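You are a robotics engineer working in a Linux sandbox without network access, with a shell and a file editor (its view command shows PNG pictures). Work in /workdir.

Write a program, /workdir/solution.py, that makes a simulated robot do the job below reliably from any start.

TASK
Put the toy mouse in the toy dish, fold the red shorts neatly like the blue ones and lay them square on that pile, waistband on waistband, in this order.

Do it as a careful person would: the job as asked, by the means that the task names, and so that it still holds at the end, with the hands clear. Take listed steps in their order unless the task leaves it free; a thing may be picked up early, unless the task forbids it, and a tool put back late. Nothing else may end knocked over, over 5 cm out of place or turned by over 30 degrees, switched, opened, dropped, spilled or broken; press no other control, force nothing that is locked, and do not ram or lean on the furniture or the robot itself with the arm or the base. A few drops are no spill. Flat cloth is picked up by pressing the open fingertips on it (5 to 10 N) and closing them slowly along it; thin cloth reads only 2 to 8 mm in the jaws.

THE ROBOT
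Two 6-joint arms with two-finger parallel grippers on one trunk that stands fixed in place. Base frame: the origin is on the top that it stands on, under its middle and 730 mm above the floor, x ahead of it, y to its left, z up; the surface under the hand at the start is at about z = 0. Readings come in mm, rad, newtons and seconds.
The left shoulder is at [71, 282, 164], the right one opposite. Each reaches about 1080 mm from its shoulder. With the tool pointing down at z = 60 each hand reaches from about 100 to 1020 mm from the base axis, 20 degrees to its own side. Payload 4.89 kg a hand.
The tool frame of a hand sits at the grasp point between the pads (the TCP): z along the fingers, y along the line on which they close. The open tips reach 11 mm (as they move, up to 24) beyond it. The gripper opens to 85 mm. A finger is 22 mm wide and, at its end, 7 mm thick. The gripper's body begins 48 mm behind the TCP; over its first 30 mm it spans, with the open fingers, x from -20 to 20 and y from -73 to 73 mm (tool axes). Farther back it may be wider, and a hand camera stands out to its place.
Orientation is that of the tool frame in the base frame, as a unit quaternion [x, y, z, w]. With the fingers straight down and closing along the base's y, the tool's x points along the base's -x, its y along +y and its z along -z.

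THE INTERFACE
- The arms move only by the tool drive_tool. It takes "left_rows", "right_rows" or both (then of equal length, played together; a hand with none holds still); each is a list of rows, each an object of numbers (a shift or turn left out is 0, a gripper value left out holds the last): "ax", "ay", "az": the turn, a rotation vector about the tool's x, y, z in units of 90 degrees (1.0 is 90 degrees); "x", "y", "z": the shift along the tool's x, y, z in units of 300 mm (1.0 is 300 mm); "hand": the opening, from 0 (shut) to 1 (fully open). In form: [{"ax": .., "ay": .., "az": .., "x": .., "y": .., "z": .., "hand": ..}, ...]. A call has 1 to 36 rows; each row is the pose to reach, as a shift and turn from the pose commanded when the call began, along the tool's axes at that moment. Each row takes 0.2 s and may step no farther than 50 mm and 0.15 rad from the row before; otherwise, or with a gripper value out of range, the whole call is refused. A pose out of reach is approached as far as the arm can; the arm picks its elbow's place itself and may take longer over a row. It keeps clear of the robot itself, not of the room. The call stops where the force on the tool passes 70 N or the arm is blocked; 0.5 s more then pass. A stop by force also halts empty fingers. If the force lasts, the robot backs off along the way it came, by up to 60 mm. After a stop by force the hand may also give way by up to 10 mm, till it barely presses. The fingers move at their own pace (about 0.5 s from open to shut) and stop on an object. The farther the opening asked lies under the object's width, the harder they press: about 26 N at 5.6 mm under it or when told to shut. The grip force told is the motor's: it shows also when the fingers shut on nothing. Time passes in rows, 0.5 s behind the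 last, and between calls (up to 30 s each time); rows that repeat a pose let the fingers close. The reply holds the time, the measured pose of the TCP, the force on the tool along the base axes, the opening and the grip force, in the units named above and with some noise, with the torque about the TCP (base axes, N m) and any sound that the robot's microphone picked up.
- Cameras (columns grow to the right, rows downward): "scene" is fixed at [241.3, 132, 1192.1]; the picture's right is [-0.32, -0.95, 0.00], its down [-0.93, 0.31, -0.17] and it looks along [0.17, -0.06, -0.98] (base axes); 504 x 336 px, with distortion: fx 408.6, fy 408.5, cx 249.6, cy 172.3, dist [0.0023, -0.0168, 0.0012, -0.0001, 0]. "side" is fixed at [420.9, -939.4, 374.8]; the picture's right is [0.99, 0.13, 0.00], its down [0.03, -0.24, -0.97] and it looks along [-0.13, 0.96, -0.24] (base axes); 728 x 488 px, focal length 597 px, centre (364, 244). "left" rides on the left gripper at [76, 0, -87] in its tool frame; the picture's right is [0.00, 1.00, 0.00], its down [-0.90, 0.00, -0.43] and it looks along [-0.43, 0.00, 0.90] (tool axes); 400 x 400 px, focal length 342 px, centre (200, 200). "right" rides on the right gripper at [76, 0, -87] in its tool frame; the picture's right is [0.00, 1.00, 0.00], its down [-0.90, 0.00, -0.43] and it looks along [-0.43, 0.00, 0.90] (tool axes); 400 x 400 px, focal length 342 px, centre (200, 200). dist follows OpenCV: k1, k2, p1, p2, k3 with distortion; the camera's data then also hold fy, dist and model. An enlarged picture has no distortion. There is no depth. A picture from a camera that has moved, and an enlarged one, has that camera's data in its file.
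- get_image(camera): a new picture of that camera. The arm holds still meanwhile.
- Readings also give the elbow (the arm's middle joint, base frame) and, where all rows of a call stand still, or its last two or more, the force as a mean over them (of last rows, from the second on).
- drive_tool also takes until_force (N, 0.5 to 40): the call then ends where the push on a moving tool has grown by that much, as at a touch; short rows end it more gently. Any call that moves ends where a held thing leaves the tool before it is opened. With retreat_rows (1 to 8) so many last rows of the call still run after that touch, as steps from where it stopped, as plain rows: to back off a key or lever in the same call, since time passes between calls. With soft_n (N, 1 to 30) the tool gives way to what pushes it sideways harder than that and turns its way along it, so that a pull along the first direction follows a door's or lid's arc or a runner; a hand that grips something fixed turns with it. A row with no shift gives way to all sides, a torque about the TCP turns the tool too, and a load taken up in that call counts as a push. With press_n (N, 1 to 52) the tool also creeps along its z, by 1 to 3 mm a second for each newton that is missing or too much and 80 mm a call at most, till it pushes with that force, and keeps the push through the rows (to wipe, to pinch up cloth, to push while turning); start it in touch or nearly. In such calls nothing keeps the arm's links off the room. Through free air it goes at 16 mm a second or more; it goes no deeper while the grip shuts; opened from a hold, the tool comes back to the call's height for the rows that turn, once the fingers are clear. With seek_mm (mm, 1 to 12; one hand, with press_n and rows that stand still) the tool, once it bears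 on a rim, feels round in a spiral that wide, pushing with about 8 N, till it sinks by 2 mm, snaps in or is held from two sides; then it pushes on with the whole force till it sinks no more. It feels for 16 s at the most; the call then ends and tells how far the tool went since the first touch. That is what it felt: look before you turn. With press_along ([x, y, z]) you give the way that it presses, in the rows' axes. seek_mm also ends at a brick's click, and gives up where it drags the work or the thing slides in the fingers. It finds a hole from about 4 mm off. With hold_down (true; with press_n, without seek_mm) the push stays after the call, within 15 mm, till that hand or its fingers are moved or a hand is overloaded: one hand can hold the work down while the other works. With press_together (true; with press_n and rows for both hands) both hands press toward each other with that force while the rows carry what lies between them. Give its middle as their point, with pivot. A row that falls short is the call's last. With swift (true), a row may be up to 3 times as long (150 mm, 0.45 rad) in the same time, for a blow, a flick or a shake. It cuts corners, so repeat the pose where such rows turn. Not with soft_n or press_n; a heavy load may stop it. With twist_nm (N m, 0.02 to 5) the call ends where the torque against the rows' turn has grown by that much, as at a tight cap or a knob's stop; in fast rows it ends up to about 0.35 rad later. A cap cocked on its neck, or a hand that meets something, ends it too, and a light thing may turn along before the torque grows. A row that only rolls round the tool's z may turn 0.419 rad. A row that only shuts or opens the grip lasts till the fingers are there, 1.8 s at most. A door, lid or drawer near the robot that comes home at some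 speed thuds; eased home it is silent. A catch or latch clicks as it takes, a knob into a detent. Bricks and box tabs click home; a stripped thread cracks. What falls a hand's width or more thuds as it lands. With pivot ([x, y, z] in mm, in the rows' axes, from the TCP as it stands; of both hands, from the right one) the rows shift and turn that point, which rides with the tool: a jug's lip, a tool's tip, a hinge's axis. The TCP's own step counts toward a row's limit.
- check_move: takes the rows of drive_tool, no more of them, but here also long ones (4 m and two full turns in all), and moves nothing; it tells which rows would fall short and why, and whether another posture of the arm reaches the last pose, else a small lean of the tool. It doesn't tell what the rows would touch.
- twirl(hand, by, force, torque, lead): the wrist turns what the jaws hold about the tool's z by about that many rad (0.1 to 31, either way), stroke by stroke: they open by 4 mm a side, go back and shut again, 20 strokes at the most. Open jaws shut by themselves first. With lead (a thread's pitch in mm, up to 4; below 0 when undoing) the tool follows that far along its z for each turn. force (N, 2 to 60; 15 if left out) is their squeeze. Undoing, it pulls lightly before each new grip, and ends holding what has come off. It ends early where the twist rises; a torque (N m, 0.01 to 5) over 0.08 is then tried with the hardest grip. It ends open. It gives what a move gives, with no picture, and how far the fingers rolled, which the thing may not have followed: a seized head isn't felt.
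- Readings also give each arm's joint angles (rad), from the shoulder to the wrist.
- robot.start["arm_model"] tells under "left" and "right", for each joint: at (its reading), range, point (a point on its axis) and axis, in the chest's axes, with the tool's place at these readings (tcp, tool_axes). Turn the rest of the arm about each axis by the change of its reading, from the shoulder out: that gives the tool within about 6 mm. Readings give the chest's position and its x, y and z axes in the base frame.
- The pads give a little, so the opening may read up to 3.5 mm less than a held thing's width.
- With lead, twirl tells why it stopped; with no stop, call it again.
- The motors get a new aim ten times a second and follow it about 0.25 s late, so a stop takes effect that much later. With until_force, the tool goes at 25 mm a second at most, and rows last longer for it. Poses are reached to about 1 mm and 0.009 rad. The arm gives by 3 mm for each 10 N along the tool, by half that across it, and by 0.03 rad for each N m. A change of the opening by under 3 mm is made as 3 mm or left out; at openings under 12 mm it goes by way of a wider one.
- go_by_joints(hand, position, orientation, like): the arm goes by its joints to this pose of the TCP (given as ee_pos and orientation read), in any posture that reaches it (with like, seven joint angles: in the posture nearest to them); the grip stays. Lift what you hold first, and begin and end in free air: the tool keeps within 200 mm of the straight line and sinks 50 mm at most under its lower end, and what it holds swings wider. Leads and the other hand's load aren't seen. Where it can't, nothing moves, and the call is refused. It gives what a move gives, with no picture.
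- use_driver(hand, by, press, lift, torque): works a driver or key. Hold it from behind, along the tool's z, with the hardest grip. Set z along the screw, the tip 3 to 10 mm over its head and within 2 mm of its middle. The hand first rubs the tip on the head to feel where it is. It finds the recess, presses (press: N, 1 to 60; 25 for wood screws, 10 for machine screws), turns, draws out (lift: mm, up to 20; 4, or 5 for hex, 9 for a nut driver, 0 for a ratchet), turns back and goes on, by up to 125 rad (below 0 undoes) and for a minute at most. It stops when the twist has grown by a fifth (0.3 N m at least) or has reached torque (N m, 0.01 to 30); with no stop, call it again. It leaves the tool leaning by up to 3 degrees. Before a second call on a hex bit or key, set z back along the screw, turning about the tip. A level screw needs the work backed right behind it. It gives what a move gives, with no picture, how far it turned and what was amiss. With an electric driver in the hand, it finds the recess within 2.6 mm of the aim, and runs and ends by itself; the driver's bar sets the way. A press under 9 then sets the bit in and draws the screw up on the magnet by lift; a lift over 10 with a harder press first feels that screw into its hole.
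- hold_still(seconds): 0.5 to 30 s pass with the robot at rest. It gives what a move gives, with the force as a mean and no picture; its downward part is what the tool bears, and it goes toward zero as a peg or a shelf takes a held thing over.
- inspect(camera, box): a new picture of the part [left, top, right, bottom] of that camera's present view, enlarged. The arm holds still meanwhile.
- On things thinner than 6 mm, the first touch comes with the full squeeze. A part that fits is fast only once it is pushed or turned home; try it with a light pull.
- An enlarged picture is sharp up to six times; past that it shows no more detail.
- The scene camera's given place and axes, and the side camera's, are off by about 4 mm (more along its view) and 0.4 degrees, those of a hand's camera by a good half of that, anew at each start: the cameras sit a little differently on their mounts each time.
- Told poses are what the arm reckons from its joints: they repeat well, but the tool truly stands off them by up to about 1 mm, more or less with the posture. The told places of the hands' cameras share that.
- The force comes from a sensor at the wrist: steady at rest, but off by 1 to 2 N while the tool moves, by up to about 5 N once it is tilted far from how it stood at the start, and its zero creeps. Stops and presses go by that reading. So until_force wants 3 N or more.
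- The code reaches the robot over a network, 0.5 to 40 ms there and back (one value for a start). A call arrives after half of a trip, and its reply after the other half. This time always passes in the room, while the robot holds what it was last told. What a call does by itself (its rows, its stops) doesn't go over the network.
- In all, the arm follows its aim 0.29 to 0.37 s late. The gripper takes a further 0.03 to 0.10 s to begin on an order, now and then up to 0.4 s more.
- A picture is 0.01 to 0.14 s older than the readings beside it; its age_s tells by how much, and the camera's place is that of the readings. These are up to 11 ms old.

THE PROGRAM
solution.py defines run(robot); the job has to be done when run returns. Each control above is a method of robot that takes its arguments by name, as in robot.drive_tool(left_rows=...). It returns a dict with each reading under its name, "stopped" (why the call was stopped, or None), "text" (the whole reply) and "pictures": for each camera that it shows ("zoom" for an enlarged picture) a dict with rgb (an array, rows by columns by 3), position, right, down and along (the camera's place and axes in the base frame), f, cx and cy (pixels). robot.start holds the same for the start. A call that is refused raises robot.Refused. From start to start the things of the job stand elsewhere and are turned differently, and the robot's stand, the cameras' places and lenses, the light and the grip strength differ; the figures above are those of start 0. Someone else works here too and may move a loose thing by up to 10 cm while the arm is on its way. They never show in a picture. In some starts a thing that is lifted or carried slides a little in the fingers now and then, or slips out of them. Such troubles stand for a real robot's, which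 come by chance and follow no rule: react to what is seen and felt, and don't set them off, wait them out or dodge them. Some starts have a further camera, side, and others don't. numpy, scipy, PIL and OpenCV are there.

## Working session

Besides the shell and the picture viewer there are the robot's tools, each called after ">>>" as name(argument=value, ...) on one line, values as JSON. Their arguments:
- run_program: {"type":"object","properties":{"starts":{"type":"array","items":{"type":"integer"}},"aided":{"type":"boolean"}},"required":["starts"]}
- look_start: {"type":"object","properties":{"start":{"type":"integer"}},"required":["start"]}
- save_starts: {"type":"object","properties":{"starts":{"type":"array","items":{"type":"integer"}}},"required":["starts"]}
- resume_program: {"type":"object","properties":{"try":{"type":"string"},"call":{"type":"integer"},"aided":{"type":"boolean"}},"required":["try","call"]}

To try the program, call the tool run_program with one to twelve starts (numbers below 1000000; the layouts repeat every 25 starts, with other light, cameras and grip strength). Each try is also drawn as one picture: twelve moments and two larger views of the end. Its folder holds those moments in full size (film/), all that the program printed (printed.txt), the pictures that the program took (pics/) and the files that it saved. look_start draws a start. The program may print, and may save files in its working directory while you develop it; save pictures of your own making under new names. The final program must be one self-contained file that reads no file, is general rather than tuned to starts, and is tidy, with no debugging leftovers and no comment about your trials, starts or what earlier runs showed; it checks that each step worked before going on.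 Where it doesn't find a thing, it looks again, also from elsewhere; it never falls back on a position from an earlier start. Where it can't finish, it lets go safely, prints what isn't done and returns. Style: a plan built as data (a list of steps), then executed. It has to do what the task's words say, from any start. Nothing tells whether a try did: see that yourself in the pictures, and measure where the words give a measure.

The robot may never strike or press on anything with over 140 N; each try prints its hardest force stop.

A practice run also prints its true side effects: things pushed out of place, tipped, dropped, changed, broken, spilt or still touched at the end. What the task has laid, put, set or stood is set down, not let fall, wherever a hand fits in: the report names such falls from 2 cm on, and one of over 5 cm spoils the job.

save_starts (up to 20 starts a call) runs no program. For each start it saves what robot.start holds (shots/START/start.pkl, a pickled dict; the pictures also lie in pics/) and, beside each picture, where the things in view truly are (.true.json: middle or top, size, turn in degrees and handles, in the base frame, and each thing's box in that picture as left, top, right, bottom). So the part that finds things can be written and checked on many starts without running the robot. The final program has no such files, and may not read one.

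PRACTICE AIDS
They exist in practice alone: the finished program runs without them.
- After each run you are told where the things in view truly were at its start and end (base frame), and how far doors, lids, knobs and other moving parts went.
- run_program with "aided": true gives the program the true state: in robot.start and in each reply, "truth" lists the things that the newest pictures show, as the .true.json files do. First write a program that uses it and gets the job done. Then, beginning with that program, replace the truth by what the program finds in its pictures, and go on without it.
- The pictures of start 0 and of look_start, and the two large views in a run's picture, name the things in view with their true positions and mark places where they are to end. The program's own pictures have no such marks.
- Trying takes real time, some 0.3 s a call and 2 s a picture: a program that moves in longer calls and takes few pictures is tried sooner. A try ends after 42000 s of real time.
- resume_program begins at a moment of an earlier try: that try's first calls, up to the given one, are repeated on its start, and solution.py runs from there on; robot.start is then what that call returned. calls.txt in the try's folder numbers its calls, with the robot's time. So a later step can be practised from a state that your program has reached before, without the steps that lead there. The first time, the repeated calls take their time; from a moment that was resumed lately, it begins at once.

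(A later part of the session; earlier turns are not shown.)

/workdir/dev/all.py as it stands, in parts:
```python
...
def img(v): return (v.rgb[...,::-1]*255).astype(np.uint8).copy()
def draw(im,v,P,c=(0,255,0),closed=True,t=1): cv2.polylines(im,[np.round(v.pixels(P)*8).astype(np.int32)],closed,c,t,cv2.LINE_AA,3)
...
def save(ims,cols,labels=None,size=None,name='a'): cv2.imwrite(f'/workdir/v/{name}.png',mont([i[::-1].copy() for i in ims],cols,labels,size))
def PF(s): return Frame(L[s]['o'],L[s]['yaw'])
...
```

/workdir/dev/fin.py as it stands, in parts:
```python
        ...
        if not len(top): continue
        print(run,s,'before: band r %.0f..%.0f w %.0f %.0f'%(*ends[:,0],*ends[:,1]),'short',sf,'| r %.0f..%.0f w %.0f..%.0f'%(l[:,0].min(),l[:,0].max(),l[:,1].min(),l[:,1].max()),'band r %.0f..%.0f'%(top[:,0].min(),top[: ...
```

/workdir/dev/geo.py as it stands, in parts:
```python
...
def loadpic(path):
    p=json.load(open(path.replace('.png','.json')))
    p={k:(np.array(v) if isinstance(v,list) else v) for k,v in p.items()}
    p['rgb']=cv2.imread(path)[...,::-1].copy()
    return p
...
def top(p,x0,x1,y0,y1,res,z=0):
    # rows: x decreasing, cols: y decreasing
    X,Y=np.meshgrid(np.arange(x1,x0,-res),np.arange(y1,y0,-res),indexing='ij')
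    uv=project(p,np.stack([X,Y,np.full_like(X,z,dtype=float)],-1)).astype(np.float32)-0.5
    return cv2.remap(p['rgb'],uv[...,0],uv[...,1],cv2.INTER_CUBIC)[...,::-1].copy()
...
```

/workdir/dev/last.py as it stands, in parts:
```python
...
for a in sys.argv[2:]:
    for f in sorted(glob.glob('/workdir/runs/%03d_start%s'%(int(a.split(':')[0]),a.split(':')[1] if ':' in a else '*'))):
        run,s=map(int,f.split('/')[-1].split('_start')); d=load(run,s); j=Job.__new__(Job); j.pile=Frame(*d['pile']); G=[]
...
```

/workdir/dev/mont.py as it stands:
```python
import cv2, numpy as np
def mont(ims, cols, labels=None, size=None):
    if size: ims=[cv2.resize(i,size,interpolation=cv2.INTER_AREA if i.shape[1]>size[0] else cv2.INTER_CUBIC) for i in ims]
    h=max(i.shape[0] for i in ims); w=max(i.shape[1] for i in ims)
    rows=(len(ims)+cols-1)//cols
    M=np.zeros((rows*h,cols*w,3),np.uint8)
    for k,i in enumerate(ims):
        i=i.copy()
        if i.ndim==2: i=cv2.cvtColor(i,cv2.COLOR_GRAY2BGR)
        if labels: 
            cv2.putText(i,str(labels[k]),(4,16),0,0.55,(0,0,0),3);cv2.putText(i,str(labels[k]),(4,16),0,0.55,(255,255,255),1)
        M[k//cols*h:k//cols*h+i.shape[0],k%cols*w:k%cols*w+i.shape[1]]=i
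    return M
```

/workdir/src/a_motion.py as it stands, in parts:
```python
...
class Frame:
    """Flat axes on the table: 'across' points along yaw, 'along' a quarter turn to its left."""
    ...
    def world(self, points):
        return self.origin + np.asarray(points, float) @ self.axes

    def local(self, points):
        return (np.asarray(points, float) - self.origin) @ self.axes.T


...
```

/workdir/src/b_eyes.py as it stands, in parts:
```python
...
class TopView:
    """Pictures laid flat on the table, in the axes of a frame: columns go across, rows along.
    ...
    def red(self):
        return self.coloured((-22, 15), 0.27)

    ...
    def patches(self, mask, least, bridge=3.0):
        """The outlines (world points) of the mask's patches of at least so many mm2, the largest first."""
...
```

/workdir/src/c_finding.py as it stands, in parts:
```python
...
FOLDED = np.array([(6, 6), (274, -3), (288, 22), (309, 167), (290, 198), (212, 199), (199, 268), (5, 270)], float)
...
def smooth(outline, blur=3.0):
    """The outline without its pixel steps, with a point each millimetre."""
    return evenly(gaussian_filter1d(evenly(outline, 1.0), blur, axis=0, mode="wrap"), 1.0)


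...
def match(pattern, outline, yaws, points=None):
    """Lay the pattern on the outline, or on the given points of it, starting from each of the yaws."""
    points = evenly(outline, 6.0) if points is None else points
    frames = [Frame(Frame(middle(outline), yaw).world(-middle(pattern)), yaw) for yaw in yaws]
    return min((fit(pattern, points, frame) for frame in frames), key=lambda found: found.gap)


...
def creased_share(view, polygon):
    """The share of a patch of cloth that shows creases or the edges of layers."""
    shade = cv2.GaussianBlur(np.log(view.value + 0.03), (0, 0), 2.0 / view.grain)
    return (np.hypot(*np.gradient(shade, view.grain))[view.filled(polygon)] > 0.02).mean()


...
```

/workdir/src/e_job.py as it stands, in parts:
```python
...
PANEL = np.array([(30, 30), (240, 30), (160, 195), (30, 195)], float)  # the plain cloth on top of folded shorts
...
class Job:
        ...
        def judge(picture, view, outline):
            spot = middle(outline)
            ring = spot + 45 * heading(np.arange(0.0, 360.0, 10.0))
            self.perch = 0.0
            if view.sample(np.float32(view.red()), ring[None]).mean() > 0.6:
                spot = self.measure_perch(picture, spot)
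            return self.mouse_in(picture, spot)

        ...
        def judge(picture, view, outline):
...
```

>>> run_program(starts=[1000,1001,1002,1003,1004,1005,1006,1007,1008,1009,1010,1011])

```text
start 1000: the program ran to its end; ended at 260 s after 157 calls; force stops 0; side effects: none; picture: runs/071_start1000/film.png
truly, at the start (base frame, mm): toy mouse middle [810.0, 319.0, 45.0], turned 82.0 degrees; toy dish top [243.0, -255.0, 4.0], turned 23.0 degrees; red shorts middle [377.0, 170.0, 34.0], its own corners (two of the hem, then the upper outer ends) [[398.0, 128.0, 1.0], [492.0, 218.0, 1.0], [425.0, 297.0, 5.0], [295.0, 224.0, 2.0]], the middle of its top edge [422.0, 234.0, 1.0], 18% lying open; folded blue shorts middle [780.0, 346.0, 24.0], turned -41.0 degrees; folded blue shorts middle [776.0, 325.0, 8.0], turned -44.0 degrees
truly, at the end (base frame, mm): toy mouse middle [238.0, -256.0, 17.0], turned -162.0 degrees; toy dish top [243.0, -255.0, 4.0], turned 23.0 degrees; red shorts middle [764.0, 350.0, 42.0], its own corners (two of the hem, then the upper outer ends) [[932.0, 306.0, 34.0], [920.0, 285.0, 42.0], [885.0, 432.0, 32.0], [865.0, 406.0, 50.0]], the middle of its top edge [761.0, 536.0, 44.0], 30% lying open

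start 1001: the program ran to its end; ended at 286 s after 176 calls; force stops 0; side effects: none; picture: runs/071_start1001/film.png
truly, at the start (base frame, mm): toy mouse middle [751.0, 363.0, 45.0], turned 87.0 degrees; toy dish top [285.0, -269.0, 4.0], turned 5.0 degrees; red shorts middle [343.0, 192.0, 34.0], its own corners (two of the hem, then the upper outer ends) [[355.0, 147.0, 1.0], [466.0, 216.0, 1.0], [416.0, 307.0, 5.0], [273.0, 261.0, 2.0]], the middle of its top edge [400.0, 245.0, 1.0], 18% lying open; folded blue shorts middle [719.0, 388.0, 24.0], turned -37.0 degrees; folded blue shorts middle [716.0, 370.0, 8.0], turned -40.0 degrees
truly, at the end (base frame, mm): toy mouse middle [285.0, -272.0, 17.0], turned -160.0 degrees; toy dish top [285.0, -269.0, 4.0], turned 5.0 degrees; red shorts middle [702.0, 394.0, 43.0], its own corners (two of the hem, then the upper outer ends) [[847.0, 391.0, 34.0], [864.0, 344.0, 39.0], [834.0, 474.0, 26.0], [805.0, 458.0, 55.0]], the middle of its top edge [688.0, 580.0, 48.0], 29% lying open

start 1002: the program ran to its end; ended at 272 s after 165 calls; force stops 0; side effects: none; picture: runs/071_start1002/film.png
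truly, at the start (base frame, mm): toy mouse middle [659.0, 310.0, 45.0], turned 81.0 degrees; toy dish top [103.0, -188.0, 4.0], turned 58.0 degrees; red shorts middle [276.0, 151.0, 34.0], its own corners (two of the hem, then the upper outer ends) [[299.0, 111.0, 1.0], [388.0, 206.0, 1.0], [316.0, 281.0, 5.0], [191.0, 199.0, 2.0]], the middle of its top edge [317.0, 217.0, 1.0], 18% lying open; folded blue shorts middle [630.0, 338.0, 24.0], turned -43.0 degrees; folded blue shorts middle [627.0, 316.0, 8.0], turned -45.0 degrees
truly, at the end (base frame, mm): toy mouse middle [102.0, -191.0, 17.0], turned -121.0 degrees; toy dish top [103.0, -188.0, 4.0], turned 58.0 degrees; red shorts middle [615.0, 339.0, 42.0], its own corners (two of the hem, then the upper outer ends) [[776.0, 299.0, 34.0], [783.0, 276.0, 39.0], [743.0, 414.0, 34.0], [717.0, 404.0, 53.0]], the middle of its top edge [616.0, 528.0, 45.0], 30% lying open

start 1003: the program ran to its end; ended at 264 s after 157 calls; force stops 0; side effects: none; picture: runs/071_start1003/film.png
truly, at the start (base frame, mm): toy mouse middle [753.0, 433.0, 45.0], turned 77.0 degrees; toy dish top [334.0, -218.0, 4.0], turned 53.0 degrees; red shorts middle [375.0, 217.0, 34.0], its own corners (two of the hem, then the upper outer ends) [[393.0, 174.0, 1.0], [493.0, 257.0, 1.0], [431.0, 341.0, 5.0], [296.0, 276.0, 2.0]], the middle of its top edge [424.0, 277.0, 1.0], 18% lying open; folded blue shorts middle [725.0, 463.0, 24.0], turned -47.0 degrees; folded blue shorts middle [719.0, 441.0, 8.0], turned -49.0 degrees; toy dish middle [334.0, -218.0, 15.0], turned 53.0 degrees
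truly, at the end (base frame, mm): toy mouse middle [335.0, -218.0, 17.0], turned -127.0 degrees; toy dish top [334.0, -218.0, 4.0], turned 53.0 degrees; red shorts middle [710.0, 469.0, 42.0], its own corners (two of the hem, then the upper outer ends) [[877.0, 423.0, 35.0], [868.0, 387.0, 39.0], [838.0, 548.0, 25.0], [820.0, 527.0, 48.0]], the middle of its top edge [705.0, 654.0, 46.0], 30% lying open

start 1004: the program ran to its end; ended at 308 s after 193 calls; force stops 0; side effects: none; picture: runs/071_start1004/film.png
truly, at the start (base frame, mm): toy mouse middle [399.0, 373.0, 45.0], turned 126.0 degrees; toy dish top [469.0, -388.0, 4.0], turned 86.0 degrees; red shorts middle [326.0, -19.0, 34.0], its own corners (two of the hem, then the upper outer ends) [[372.0, -13.0, 1.0], [321.0, 106.0, 1.0], [223.0, 70.0, 5.0], [247.0, -77.0, 2.0]], the middle of its top edge [281.0, 46.0, 1.0], 18% lying open; toy dish middle [469.0, -388.0, 15.0], turned 86.0 degrees; folded blue shorts middle [358.0, 372.0, 24.0], turned 2.0 degrees; folded blue shorts middle [372.0, 354.0, 8.0], turned 0.0 degrees
truly, at the end (base frame, mm): toy mouse middle [466.0, -383.0, 17.0], turned -94.0 degrees; toy dish top [469.0, -388.0, 4.0], turned 86.0 degrees; red shorts middle [334.0, 360.0, 43.0], its own corners (two of the hem, then the upper outer ends) [[467.0, 451.0, 35.0], [488.0, 424.0, 38.0], [370.0, 502.0, 34.0], [370.0, 463.0, 48.0]], the middle of its top edge [225.0, 494.0, 47.0], 29% lying open; toy dish middle [469.0, -388.0, 15.0], turned 86.0 degrees
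Could not carry the mouse to the dish: a move ended short (stopped in row 16 (right hand): the held thing left the tool; the commanded pose is now the measured one).

start 1005: the program ran to its end; ended at 280 s after 170 calls; force stops 0; side effects: none; picture: runs/071_start1005/film.png
truly, at the start (base frame, mm): toy mouse middle [387.0, 570.0, 45.0], turned 133.0 degrees; toy dish top [461.0, -193.0, 4.0], turned 77.0 degrees; red shorts middle [326.0, 190.0, 34.0], its own corners (two of the hem, then the upper outer ends) [[373.0, 187.0, 1.0], [344.0, 314.0, 1.0], [242.0, 297.0, 5.0], [238.0, 147.0, 2.0]], the middle of its top edge [295.0, 262.0, 1.0], 18% lying open; folded blue shorts middle [346.0, 564.0, 24.0], turned 9.0 degrees; folded blue shorts middle [357.0, 549.0, 8.0], turned 7.0 degrees; toy dish middle [461.0, -193.0, 15.0], turned 77.0 degrees
truly, at the end (base frame, mm): toy mouse middle [460.0, -189.0, 17.0], turned -102.0 degrees; toy dish top [461.0, -193.0, 4.0], turned 77.0 degrees; red shorts middle [333.0, 550.0, 42.0], its own corners (two of the hem, then the upper outer ends) [[463.0, 650.0, 34.0], [485.0, 642.0, 42.0], [363.0, 703.0, 42.0], [341.0, 669.0, 49.0]], the middle of its top edge [181.0, 670.0, 48.0], 30% lying open; folded blue shorts middle [346.0, 564.0, 24.0], turned 9.0 degrees; folded blue shorts middle [357.0, 549.0, 8.0], turned 7.0 degrees; toy fish middle [503.0, -815.0, 13.0], turned 175.0 degrees; label feeder middle [334.0, -860.0, 40.0], turned 90.0 degrees; pate can middle [605.0, -815.0, 17.0], turned 90.0 degrees

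start 1006: the program ran to its end; ended at 286 s after 171 calls; force stops 0; side effects: none; picture: runs/071_start1006/film.png
truly, at the start (base frame, mm): toy mouse middle [761.0, 269.0, 45.0], turned 74.0 degrees; toy dish top [299.0, -300.0, 4.0], turned 53.0 degrees; red shorts middle [366.0, 142.0, 34.0], its own corners (two of the hem, then the upper outer ends) [[390.0, 102.0, 1.0], [476.0, 200.0, 1.0], [403.0, 273.0, 5.0], [279.0, 189.0, 2.0]], the middle of its top edge [405.0, 210.0, 1.0], 18% lying open; folded blue shorts middle [736.0, 301.0, 24.0], turned -50.0 degrees; folded blue shorts middle [725.0, 283.0, 8.0], turned -53.0 degrees; toy dish middle [299.0, -300.0, 15.0], turned 53.0 degrees
truly, at the end (base frame, mm): toy mouse middle [302.0, -299.0, 17.0], turned -142.0 degrees; toy dish top [299.0, -300.0, 4.0], turned 53.0 degrees; red shorts middle [715.0, 306.0, 42.0], its own corners (two of the hem, then the upper outer ends) [[866.0, 253.0, 34.0], [875.0, 233.0, 41.0], [854.0, 351.0, 34.0], [815.0, 343.0, 55.0]], the middle of its top edge [746.0, 487.0, 46.0], 29% lying open

start 1007: the program ran to its end; ended at 268 s after 167 calls; force stops 0; side effects: none; picture: runs/071_start1007/film.png
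truly, at the start (base frame, mm): toy mouse middle [779.0, 299.0, 45.0], turned 83.0 degrees; toy dish top [285.0, -175.0, 4.0], turned 74.0 degrees; red shorts middle [364.0, 177.0, 34.0], its own corners (two of the hem, then the upper outer ends) [[382.0, 134.0, 1.0], [481.0, 219.0, 1.0], [419.0, 302.0, 5.0], [284.0, 235.0, 2.0]], the middle of its top edge [412.0, 238.0, 1.0], 18% lying open; folded blue shorts middle [748.0, 327.0, 24.0], turned -41.0 degrees; toy dish middle [285.0, -175.0, 15.0], turned 74.0 degrees; folded blue shorts middle [745.0, 306.0, 8.0], turned -43.0 degrees
truly, at the end (base frame, mm): toy mouse middle [288.0, -176.0, 17.0], turned -105.0 degrees; toy dish top [285.0, -175.0, 4.0], turned 74.0 degrees; red shorts middle [735.0, 323.0, 42.0], its own corners (two of the hem, then the upper outer ends) [[899.0, 285.0, 34.0], [887.0, 269.0, 51.0], [860.0, 402.0, 34.0], [819.0, 385.0, 50.0]], the middle of its top edge [734.0, 506.0, 45.0], 30% lying open

start 1008: the program ran to its end; ended at 275 s after 162 calls; force stops 0; side effects: none; picture: runs/071_start1008/film.png
truly, at the start (base frame, mm): toy mouse middle [566.0, 360.0, 45.0], turned 133.0 degrees; toy dish top [662.0, -345.0, 4.0], turned 123.0 degrees; red shorts middle [354.0, -32.0, 34.0], its own corners (two of the hem, then the upper outer ends) [[396.0, -51.0, 1.0], [414.0, 78.0, 1.0], [312.0, 98.0, 5.0], [256.0, -41.0, 2.0]], the middle of its top edge [349.0, 46.0, 1.0], 18% lying open; toy dish middle [662.0, -345.0, 15.0], turned 123.0 degrees; folded blue shorts middle [526.0, 355.0, 24.0], turned 9.0 degrees; folded blue shorts middle [536.0, 339.0, 8.0], turned 6.0 degrees
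truly, at the end (base frame, mm): toy mouse middle [657.0, -346.0, 17.0], turned 124.0 degrees; toy dish top [662.0, -345.0, 4.0], turned 123.0 degrees; red shorts middle [510.0, 339.0, 42.0], its own corners (two of the hem, then the upper outer ends) [[646.0, 437.0, 34.0], [656.0, 422.0, 41.0], [532.0, 485.0, 34.0], [533.0, 466.0, 53.0]], the middle of its top edge [378.0, 460.0, 44.0], 29% lying open

start 1009: the program ran to its end; ended at 277 s after 165 calls; force stops 0; side effects: none; picture: runs/071_start1009/film.png
truly, at the start (base frame, mm): toy mouse middle [423.0, 424.0, 45.0], turned 136.0 degrees; toy dish top [600.0, -395.0, 4.0], turned 109.0 degrees; red shorts middle [337.0, 25.0, 34.0], its own corners (two of the hem, then the upper outer ends) [[382.0, 12.0, 1.0], [379.0, 142.0, 1.0], [275.0, 146.0, 5.0], [242.0, 0.0, 2.0]], the middle of its top edge [320.0, 101.0, 1.0], 18% lying open; folded blue shorts middle [383.0, 417.0, 24.0], turned 12.0 degrees; toy dish middle [600.0, -395.0, 15.0], turned 109.0 degrees; folded blue shorts middle [392.0, 403.0, 8.0], turned 9.0 degrees
truly, at the end (base frame, mm): toy mouse middle [599.0, -396.0, 17.0], turned 109.0 degrees; toy dish top [600.0, -395.0, 4.0], turned 109.0 degrees; red shorts middle [372.0, 404.0, 42.0], its own corners (two of the hem, then the upper outer ends) [[498.0, 510.0, 34.0], [520.0, 492.0, 38.0], [382.0, 553.0, 32.0], [378.0, 522.0, 50.0]], the middle of its top edge [217.0, 513.0, 49.0], 30% lying open; folded blue shorts middle [383.0, 417.0, 24.0], turned 12.0 degrees; folded blue shorts middle [392.0, 403.0, 8.0], turned 9.0 degrees

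start 1010: the program ran to its end; ended at 274 s after 160 calls; force stops 0; side effects: none; picture: runs/071_start1010/film.png
truly, at the start (base frame, mm): toy mouse middle [556.0, 373.0, 45.0], turned 116.0 degrees; toy dish top [636.0, -444.0, 4.0], turned 83.0 degrees; red shorts middle [360.0, 6.0, 34.0], its own corners (two of the hem, then the upper outer ends) [[406.0, -4.0, 1.0], [396.0, 126.0, 1.0], [292.0, 124.0, 5.0], [267.0, -24.0, 2.0]], the middle of its top edge [340.0, 82.0, 1.0], 18% lying open; folded blue shorts middle [516.0, 379.0, 24.0], turned -8.0 degrees; folded blue shorts middle [518.0, 361.0, 8.0], turned -10.0 degrees; toy dish middle [636.0, -444.0, 15.0], turned 83.0 degrees
truly, at the end (base frame, mm): toy mouse middle [635.0, -444.0, 17.0], turned -97.0 degrees; toy dish top [636.0, -444.0, 4.0], turned 83.0 degrees; red shorts middle [498.0, 368.0, 42.0], its own corners (two of the hem, then the upper outer ends) [[670.0, 416.0, 37.0], [661.0, 404.0, 46.0], [559.0, 503.0, 33.0], [547.0, 487.0, 52.0]], the middle of its top edge [390.0, 524.0, 44.0], 30% lying open; folded blue shorts middle [516.0, 379.0, 24.0], turned -8.0 degrees

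start 1011: the program ran to its end; ended at 295 s after 183 calls; force stops 0; side effects: none; picture: runs/071_start1011/film.png
truly, at the start (base frame, mm): toy mouse middle [777.0, 382.0, 45.0], turned 81.0 degrees; toy dish top [282.0, -266.0, 4.0], turned 51.0 degrees; red shorts middle [406.0, 170.0, 34.0], its own corners (two of the hem, then the upper outer ends) [[435.0, 134.0, 1.0], [508.0, 242.0, 1.0], [425.0, 305.0, 5.0], [314.0, 204.0, 2.0]], the middle of its top edge [436.0, 242.0, 1.0], 18% lying open; folded blue shorts middle [747.0, 410.0, 24.0], turned -43.0 degrees; folded blue shorts middle [744.0, 387.0, 8.0], turned -46.0 degrees
truly, at the end (base frame, mm): toy mouse middle [285.0, -261.0, 19.0], turned -129.0 degrees; toy dish top [283.0, -266.0, 4.0], turned 51.0 degrees; red shorts middle [733.0, 418.0, 42.0], its own corners (two of the hem, then the upper outer ends) [[900.0, 359.0, 37.0], [886.0, 356.0, 55.0], [859.0, 486.0, 32.0], [832.0, 476.0, 53.0]], the middle of its top edge [741.0, 605.0, 44.0], 30% lying open
Could not carry the mouse to the dish: a move ended short (stopped in row 32 (left hand): the held thing left the tool; the commanded pose is now the measured one).
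```

```bash
cd /workdir && ls runs/071_start1000 runs/071_start1000/pics runs/071_start1000/film && cat runs/071_start1000/pics/$(ls runs/071_start1000/pics | grep json | tail -1) | head -40; tail -25 runs/071_start1000/calls.txt | cut -c1-200; cat dev/pshift.py; cat dev/lay2.py | head -30
```

```text
runs/071_start1000:
calls.txt
film
film.png
pics
printed.txt
solution.py

runs/071_start1000/film:
00_0s.png
01_13s.png
02_36s.png
03_54s.png
04_71s.png
05_93s.png
06_111s.png
07_134s.png
08_158s.png
09_193s.png
10_229s.png
11_260s.png

runs/071_start1000/pics:
000_left.json
000_left.png
000_right.json
000_right.png
000_scene.json
000_scene.png
000_side.json
000_side.png
003_left.json
003_left.png
007_right.json
007_right.png
009_scene.json
009_scene.png
010_scene.json
010_scene.png
013_right.json
013_right.png
017_left.json
017_left.png
020_left.json
020_left.png
024_right.json
024_right.png
032_right.json
032_right.png
040_right.json
040_right.png
044_right.json
044_right.png
048_left.json
048_left.png
049_zoom.json
049_zoom.png
054_left.json
054_left.png
065_left.json
065_left.png
066_zoom.json
066_zoom.png
071_left.json
071_left.png
072_right.json
072_right.png
092_left.json
092_left.png
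095_left.json
095_left.png
099_left.json
099_left.png
104_left.json
104_left.png
116_left.json
116_left.png
119_left.json
119_left.png
123_left.json
123_left.png
126_left.json
126_left.png
131_left.json
131_left.png
132_right.json
132_right.png
144_left.json
144_left.png
148_left.json
148_left.png
149_right.json
149_right.png
178_left.json
178_left.png
179_zoom.json
179_zoom.png
182_right.json
182_right.png
186_right.json
186_right.png
{"position": [240.8, -255.0, 476.7], "right": [-0.3437, 0.9391, -0.0045], "down": [0.9391, 0.3437, 0.0093], "along": [0.0102, -0.0011, -0.9999], "f": 341.8, "cx": 200.0, "cy": 200.0, "age_s": 0.044}133 218.1 s drive_tool
134 219.3 s drive_tool
135 224.0 s drive_tool
136 225.4 s drive_tool
137 227.2 s drive_tool
138 229.2 s drive_tool
139 231.2 s drive_tool
140 233.2 s drive_tool
141 235.3 s drive_tool
142 237.7 s drive_tool
143 239.8 s drive_tool
144 241.5 s drive_tool
145 243.6 s drive_tool
146 244.7 s drive_tool
147 247.3 s drive_tool
148 248.1 s drive_tool
149 248.2 s get_image
150 248.3 s inspect
151 252.7 s drive_tool
152 253.5 s drive_tool
153 253.6 s get_image
154 256.1 s drive_tool
155 256.9 s drive_tool
156 257.0 s get_image
157 259.8 s drive_tool
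exec(open('/workdir/dev/all.py').read())
for a in sys.argv[1:]:
  run=int(a.split(':')[0])
  for s in ([int(a.split(':')[1])] if ':' in a else starts(run)):
    try: j,G=groups(run,s)
    except Exception as e: print(run,s,'no data'); continue
    out=[]
    for g in G:
        if g[0] not in('drape','draw_legs_up','drape_anew','turn_waist_back'): continue
        see(j,g[1]); known=j.pile.world(FOLDED)
        patches=[p for p in j.view.patches(j.view.blue(),1000) if depth_in(known,p).min()>-50]
        l=j.pile.local(j.outline); sf=j.shortfall()
        d=None
        if patches and len(pts:=bare_edge(j.view,patches))>30:
            f=fit(FOLDED,pts,j.pile); d=j.pile.local(f.frame.world(middle(FOLDED)))-middle(FOLDED)
        out.append('%s pile %s short %s rmax %.0f'%(g[0][:4]+g[0][-3:],d if d is None else d.round(),sf if sf is None else sf.round(),l[:,0].max()))
    print(run,s,' | '.join(out))
import sys;sys.path.insert(0,'/workdir/dev')
from lay import *; from geo import *
from motion import heading,bearing,wrap,BASE
import cv2
L=layouts()
ref=L[4]['own'][:,:2]
for s,l in L.items():
    l['o']=l['c']-158.5*l['r']-139*l['w']
    a=ref-ref.mean(0); b=l['own'][:,:2]-l['own'][:,:2].mean(0)
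    ang=np.arctan2((a[:,0]*b[:,1]-a[:,1]*b[:,0]).sum(),(a*b).sum()); R=np.array([[np.cos(ang),-np.sin(ang)],[np.sin(ang),np.cos(ang)]])
    l['hang']=np.degrees(ang); l['res']=np.abs(a@R.T-b).max()
    l['H']=lambda p,R=R,m=l['own'][:,:2].mean(0): (np.array(p,float)-ref.mean(0))@R.T+m
    l['P']=lambda r,w,l=l: l['o']+r*l['r']+w*l['w']
    l['f']=lambda p,l=l: np.array([(p[:2]-l['o'])@l['r'],(p[:2]-l['o'])@l['w']])
if __name__=='__main__':
    ims=[]
    from mont import mont
    for s,l in L.items():
        f=lambda p:l['f'](p).astype(int).tolist()
        print(s,'heap turn %.0f res %.1f'%(wrap(l['hang']-l['yaw']+2),l['res']),'corner',f(l['H']((247,-77))),'flap',f(l['H']((219,12))),'dish',f(l['dish']),int(wrap(l['dyaw']-l['yaw'])))
        p=loadpic(f'/workdir/shots/{s}/pics/000_scene.png')
        Rr,W=np.meshgrid(np.arange(700,-550,-4.),np.arange(500,-1000,-4.),indexing='ij')
        X=l['o']+Rr[...,None]*l['r']+W[...,None]*l['w']
        uv=project(p,np.dstack([X,0*W])).astype(np.float32)
        im=cv2.remap(p['rgb'],uv[...,0],uv[...,1],cv2.INTER_LINEAR)[...,::-1].copy()
        for r in (0,475): cv2.line(im,(0,int((700-r)/4)),(375,int((700-r)/4)),(255,255,255),1)
        for b,c in ((BASE['left'],(0,255,0)),(BASE['right'],(0,0,255)),(np.zeros(3),(255,0,0))):
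            q=l['f'](b); cv2.circle(im,(int((500-q[1])/4),int((700-q[0])/4)),18,c,2)
        ims.append(im)
    cv2.imwrite('/workdir/v/a.png',mont(ims,5,[str(s) for s in L]))
```

View /workdir/runs/071_start1000/film.png

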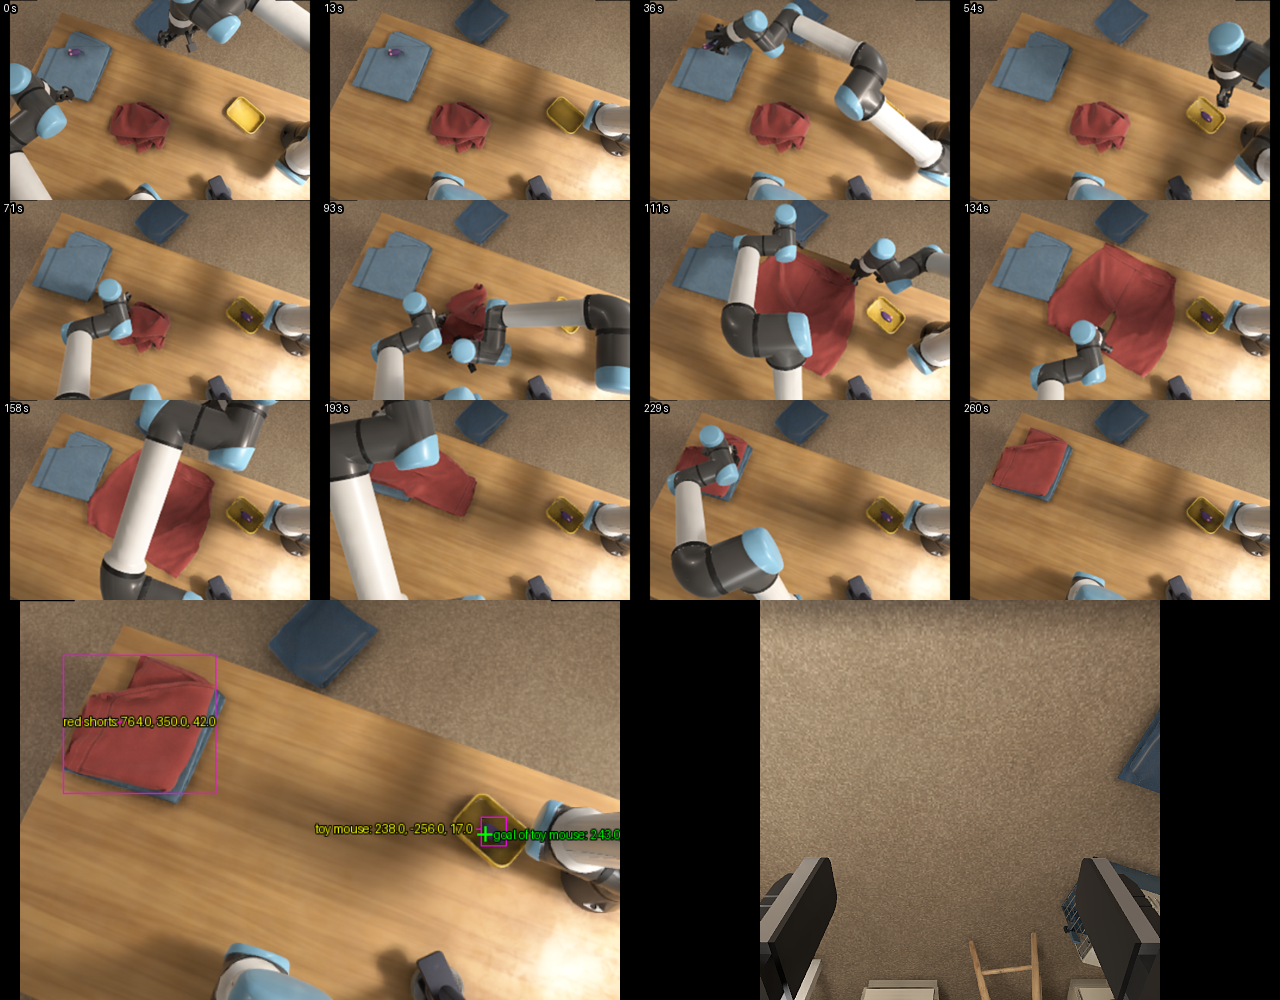

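```bash
cd /workdir && cat > dev/judge.py <<'EOF'
# judge.py cols RUN[:start].. : end state of clean-build tries, against the true pile
exec(open('/workdir/dev/all.py').read())
cols=int(sys.argv[1]); px=min(440,1800//cols); ims=[];lab=[]
for a in sys.argv[2:]:
    for f in sorted(glob.glob('/workdir/runs/%03d_start%s'%(int(a.split(':')[0]),a.split(':')[1] if ':' in a else '*'))):
        run,s=map(int,f.split('/')[-1].split('_start')); pile=PF(s%25)
        z=sorted(glob.glob(f+'/pics/*_zoom.png'),key=lambda n:int(n.split('/')[-1].split('_')[0]))[-1]
        p=loadpic(z); p['hidden']=np.zeros(p['rgb'].shape[:2],np.uint8)
        c=pile.world((158,139))
        v=TopView([p],Frame(c,pile.yaw-90),215,42.0,1.0)
        o=smooth(v.patches(v.red(),0)[0],2.0); l=pile.local(o); top=l[l[:,1]>l[:,1].max()-40]
        m=match(FOLDED,l,[0.0])
        print(run,s,'r %.0f..%.0f w %.0f..%.0f'%(l[:,0].min(),l[:,0].max(),l[:,1].min(),l[:,1].max()),'size %.0f x %.0f'%tuple(np.ptp(l,axis=0)),'band r %.0f..%.0f'%(top[:,0].min(),top[:,0].max()),'turn %.1f'%m.frame.yaw,'crease %.2f'%creased_share(v,pile.world(PANEL)))
        v=TopView([p],Frame(c,pile.yaw-90),215,42.0,430/px); im=img(v)
        draw(im,v,pile.world([(0,0),(317,0),(317,278),(0,278)]),(255,255,255)); ims.append(im); lab.append(str(s))
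save(ims,cols,lab,(px,px))
EOF
python3 dev/judge.py 4 71
```

```text
71 1000 r 4..311 w 11..285 size 307 x 274 band r 5..198 turn 1.7 crease 0.00
71 1001 r 8..308 w 15..286 size 300 x 271 band r 12..201 turn -0.1 crease 0.00
71 1002 r 7..315 w 8..279 size 308 x 271 band r 7..197 turn 1.3 crease 0.00
71 1003 r -2..321 w 15..285 size 323 x 270 band r -2..196 turn 4.1 crease 0.00
71 1004 r -2..300 w 4..279 size 302 x 275 band r 4..189 turn -0.0 crease 0.00
71 1005 r -0..310 w 5..279 size 310 x 274 band r 3..193 turn 0.6 crease 0.00
71 1006 r 2..309 w 3..272 size 307 x 269 band r 9..202 turn 0.9 crease 0.01
71 1007 r 14..313 w 8..281 size 299 x 273 band r 16..202 turn 0.3 crease 0.00
71 1008 r 2..306 w 5..279 size 304 x 274 band r 4..199 turn -0.3 crease 0.00
71 1009 r 6..315 w 4..281 size 309 x 277 band r 6..194 turn 1.7 crease 0.00
71 1010 r 1..312 w 8..281 size 311 x 273 band r 1..191 turn 1.2 crease 0.00
71 1011 r 7..310 w 13..288 size 303 x 275 band r 10..201 turn -0.3 crease 0.00
```

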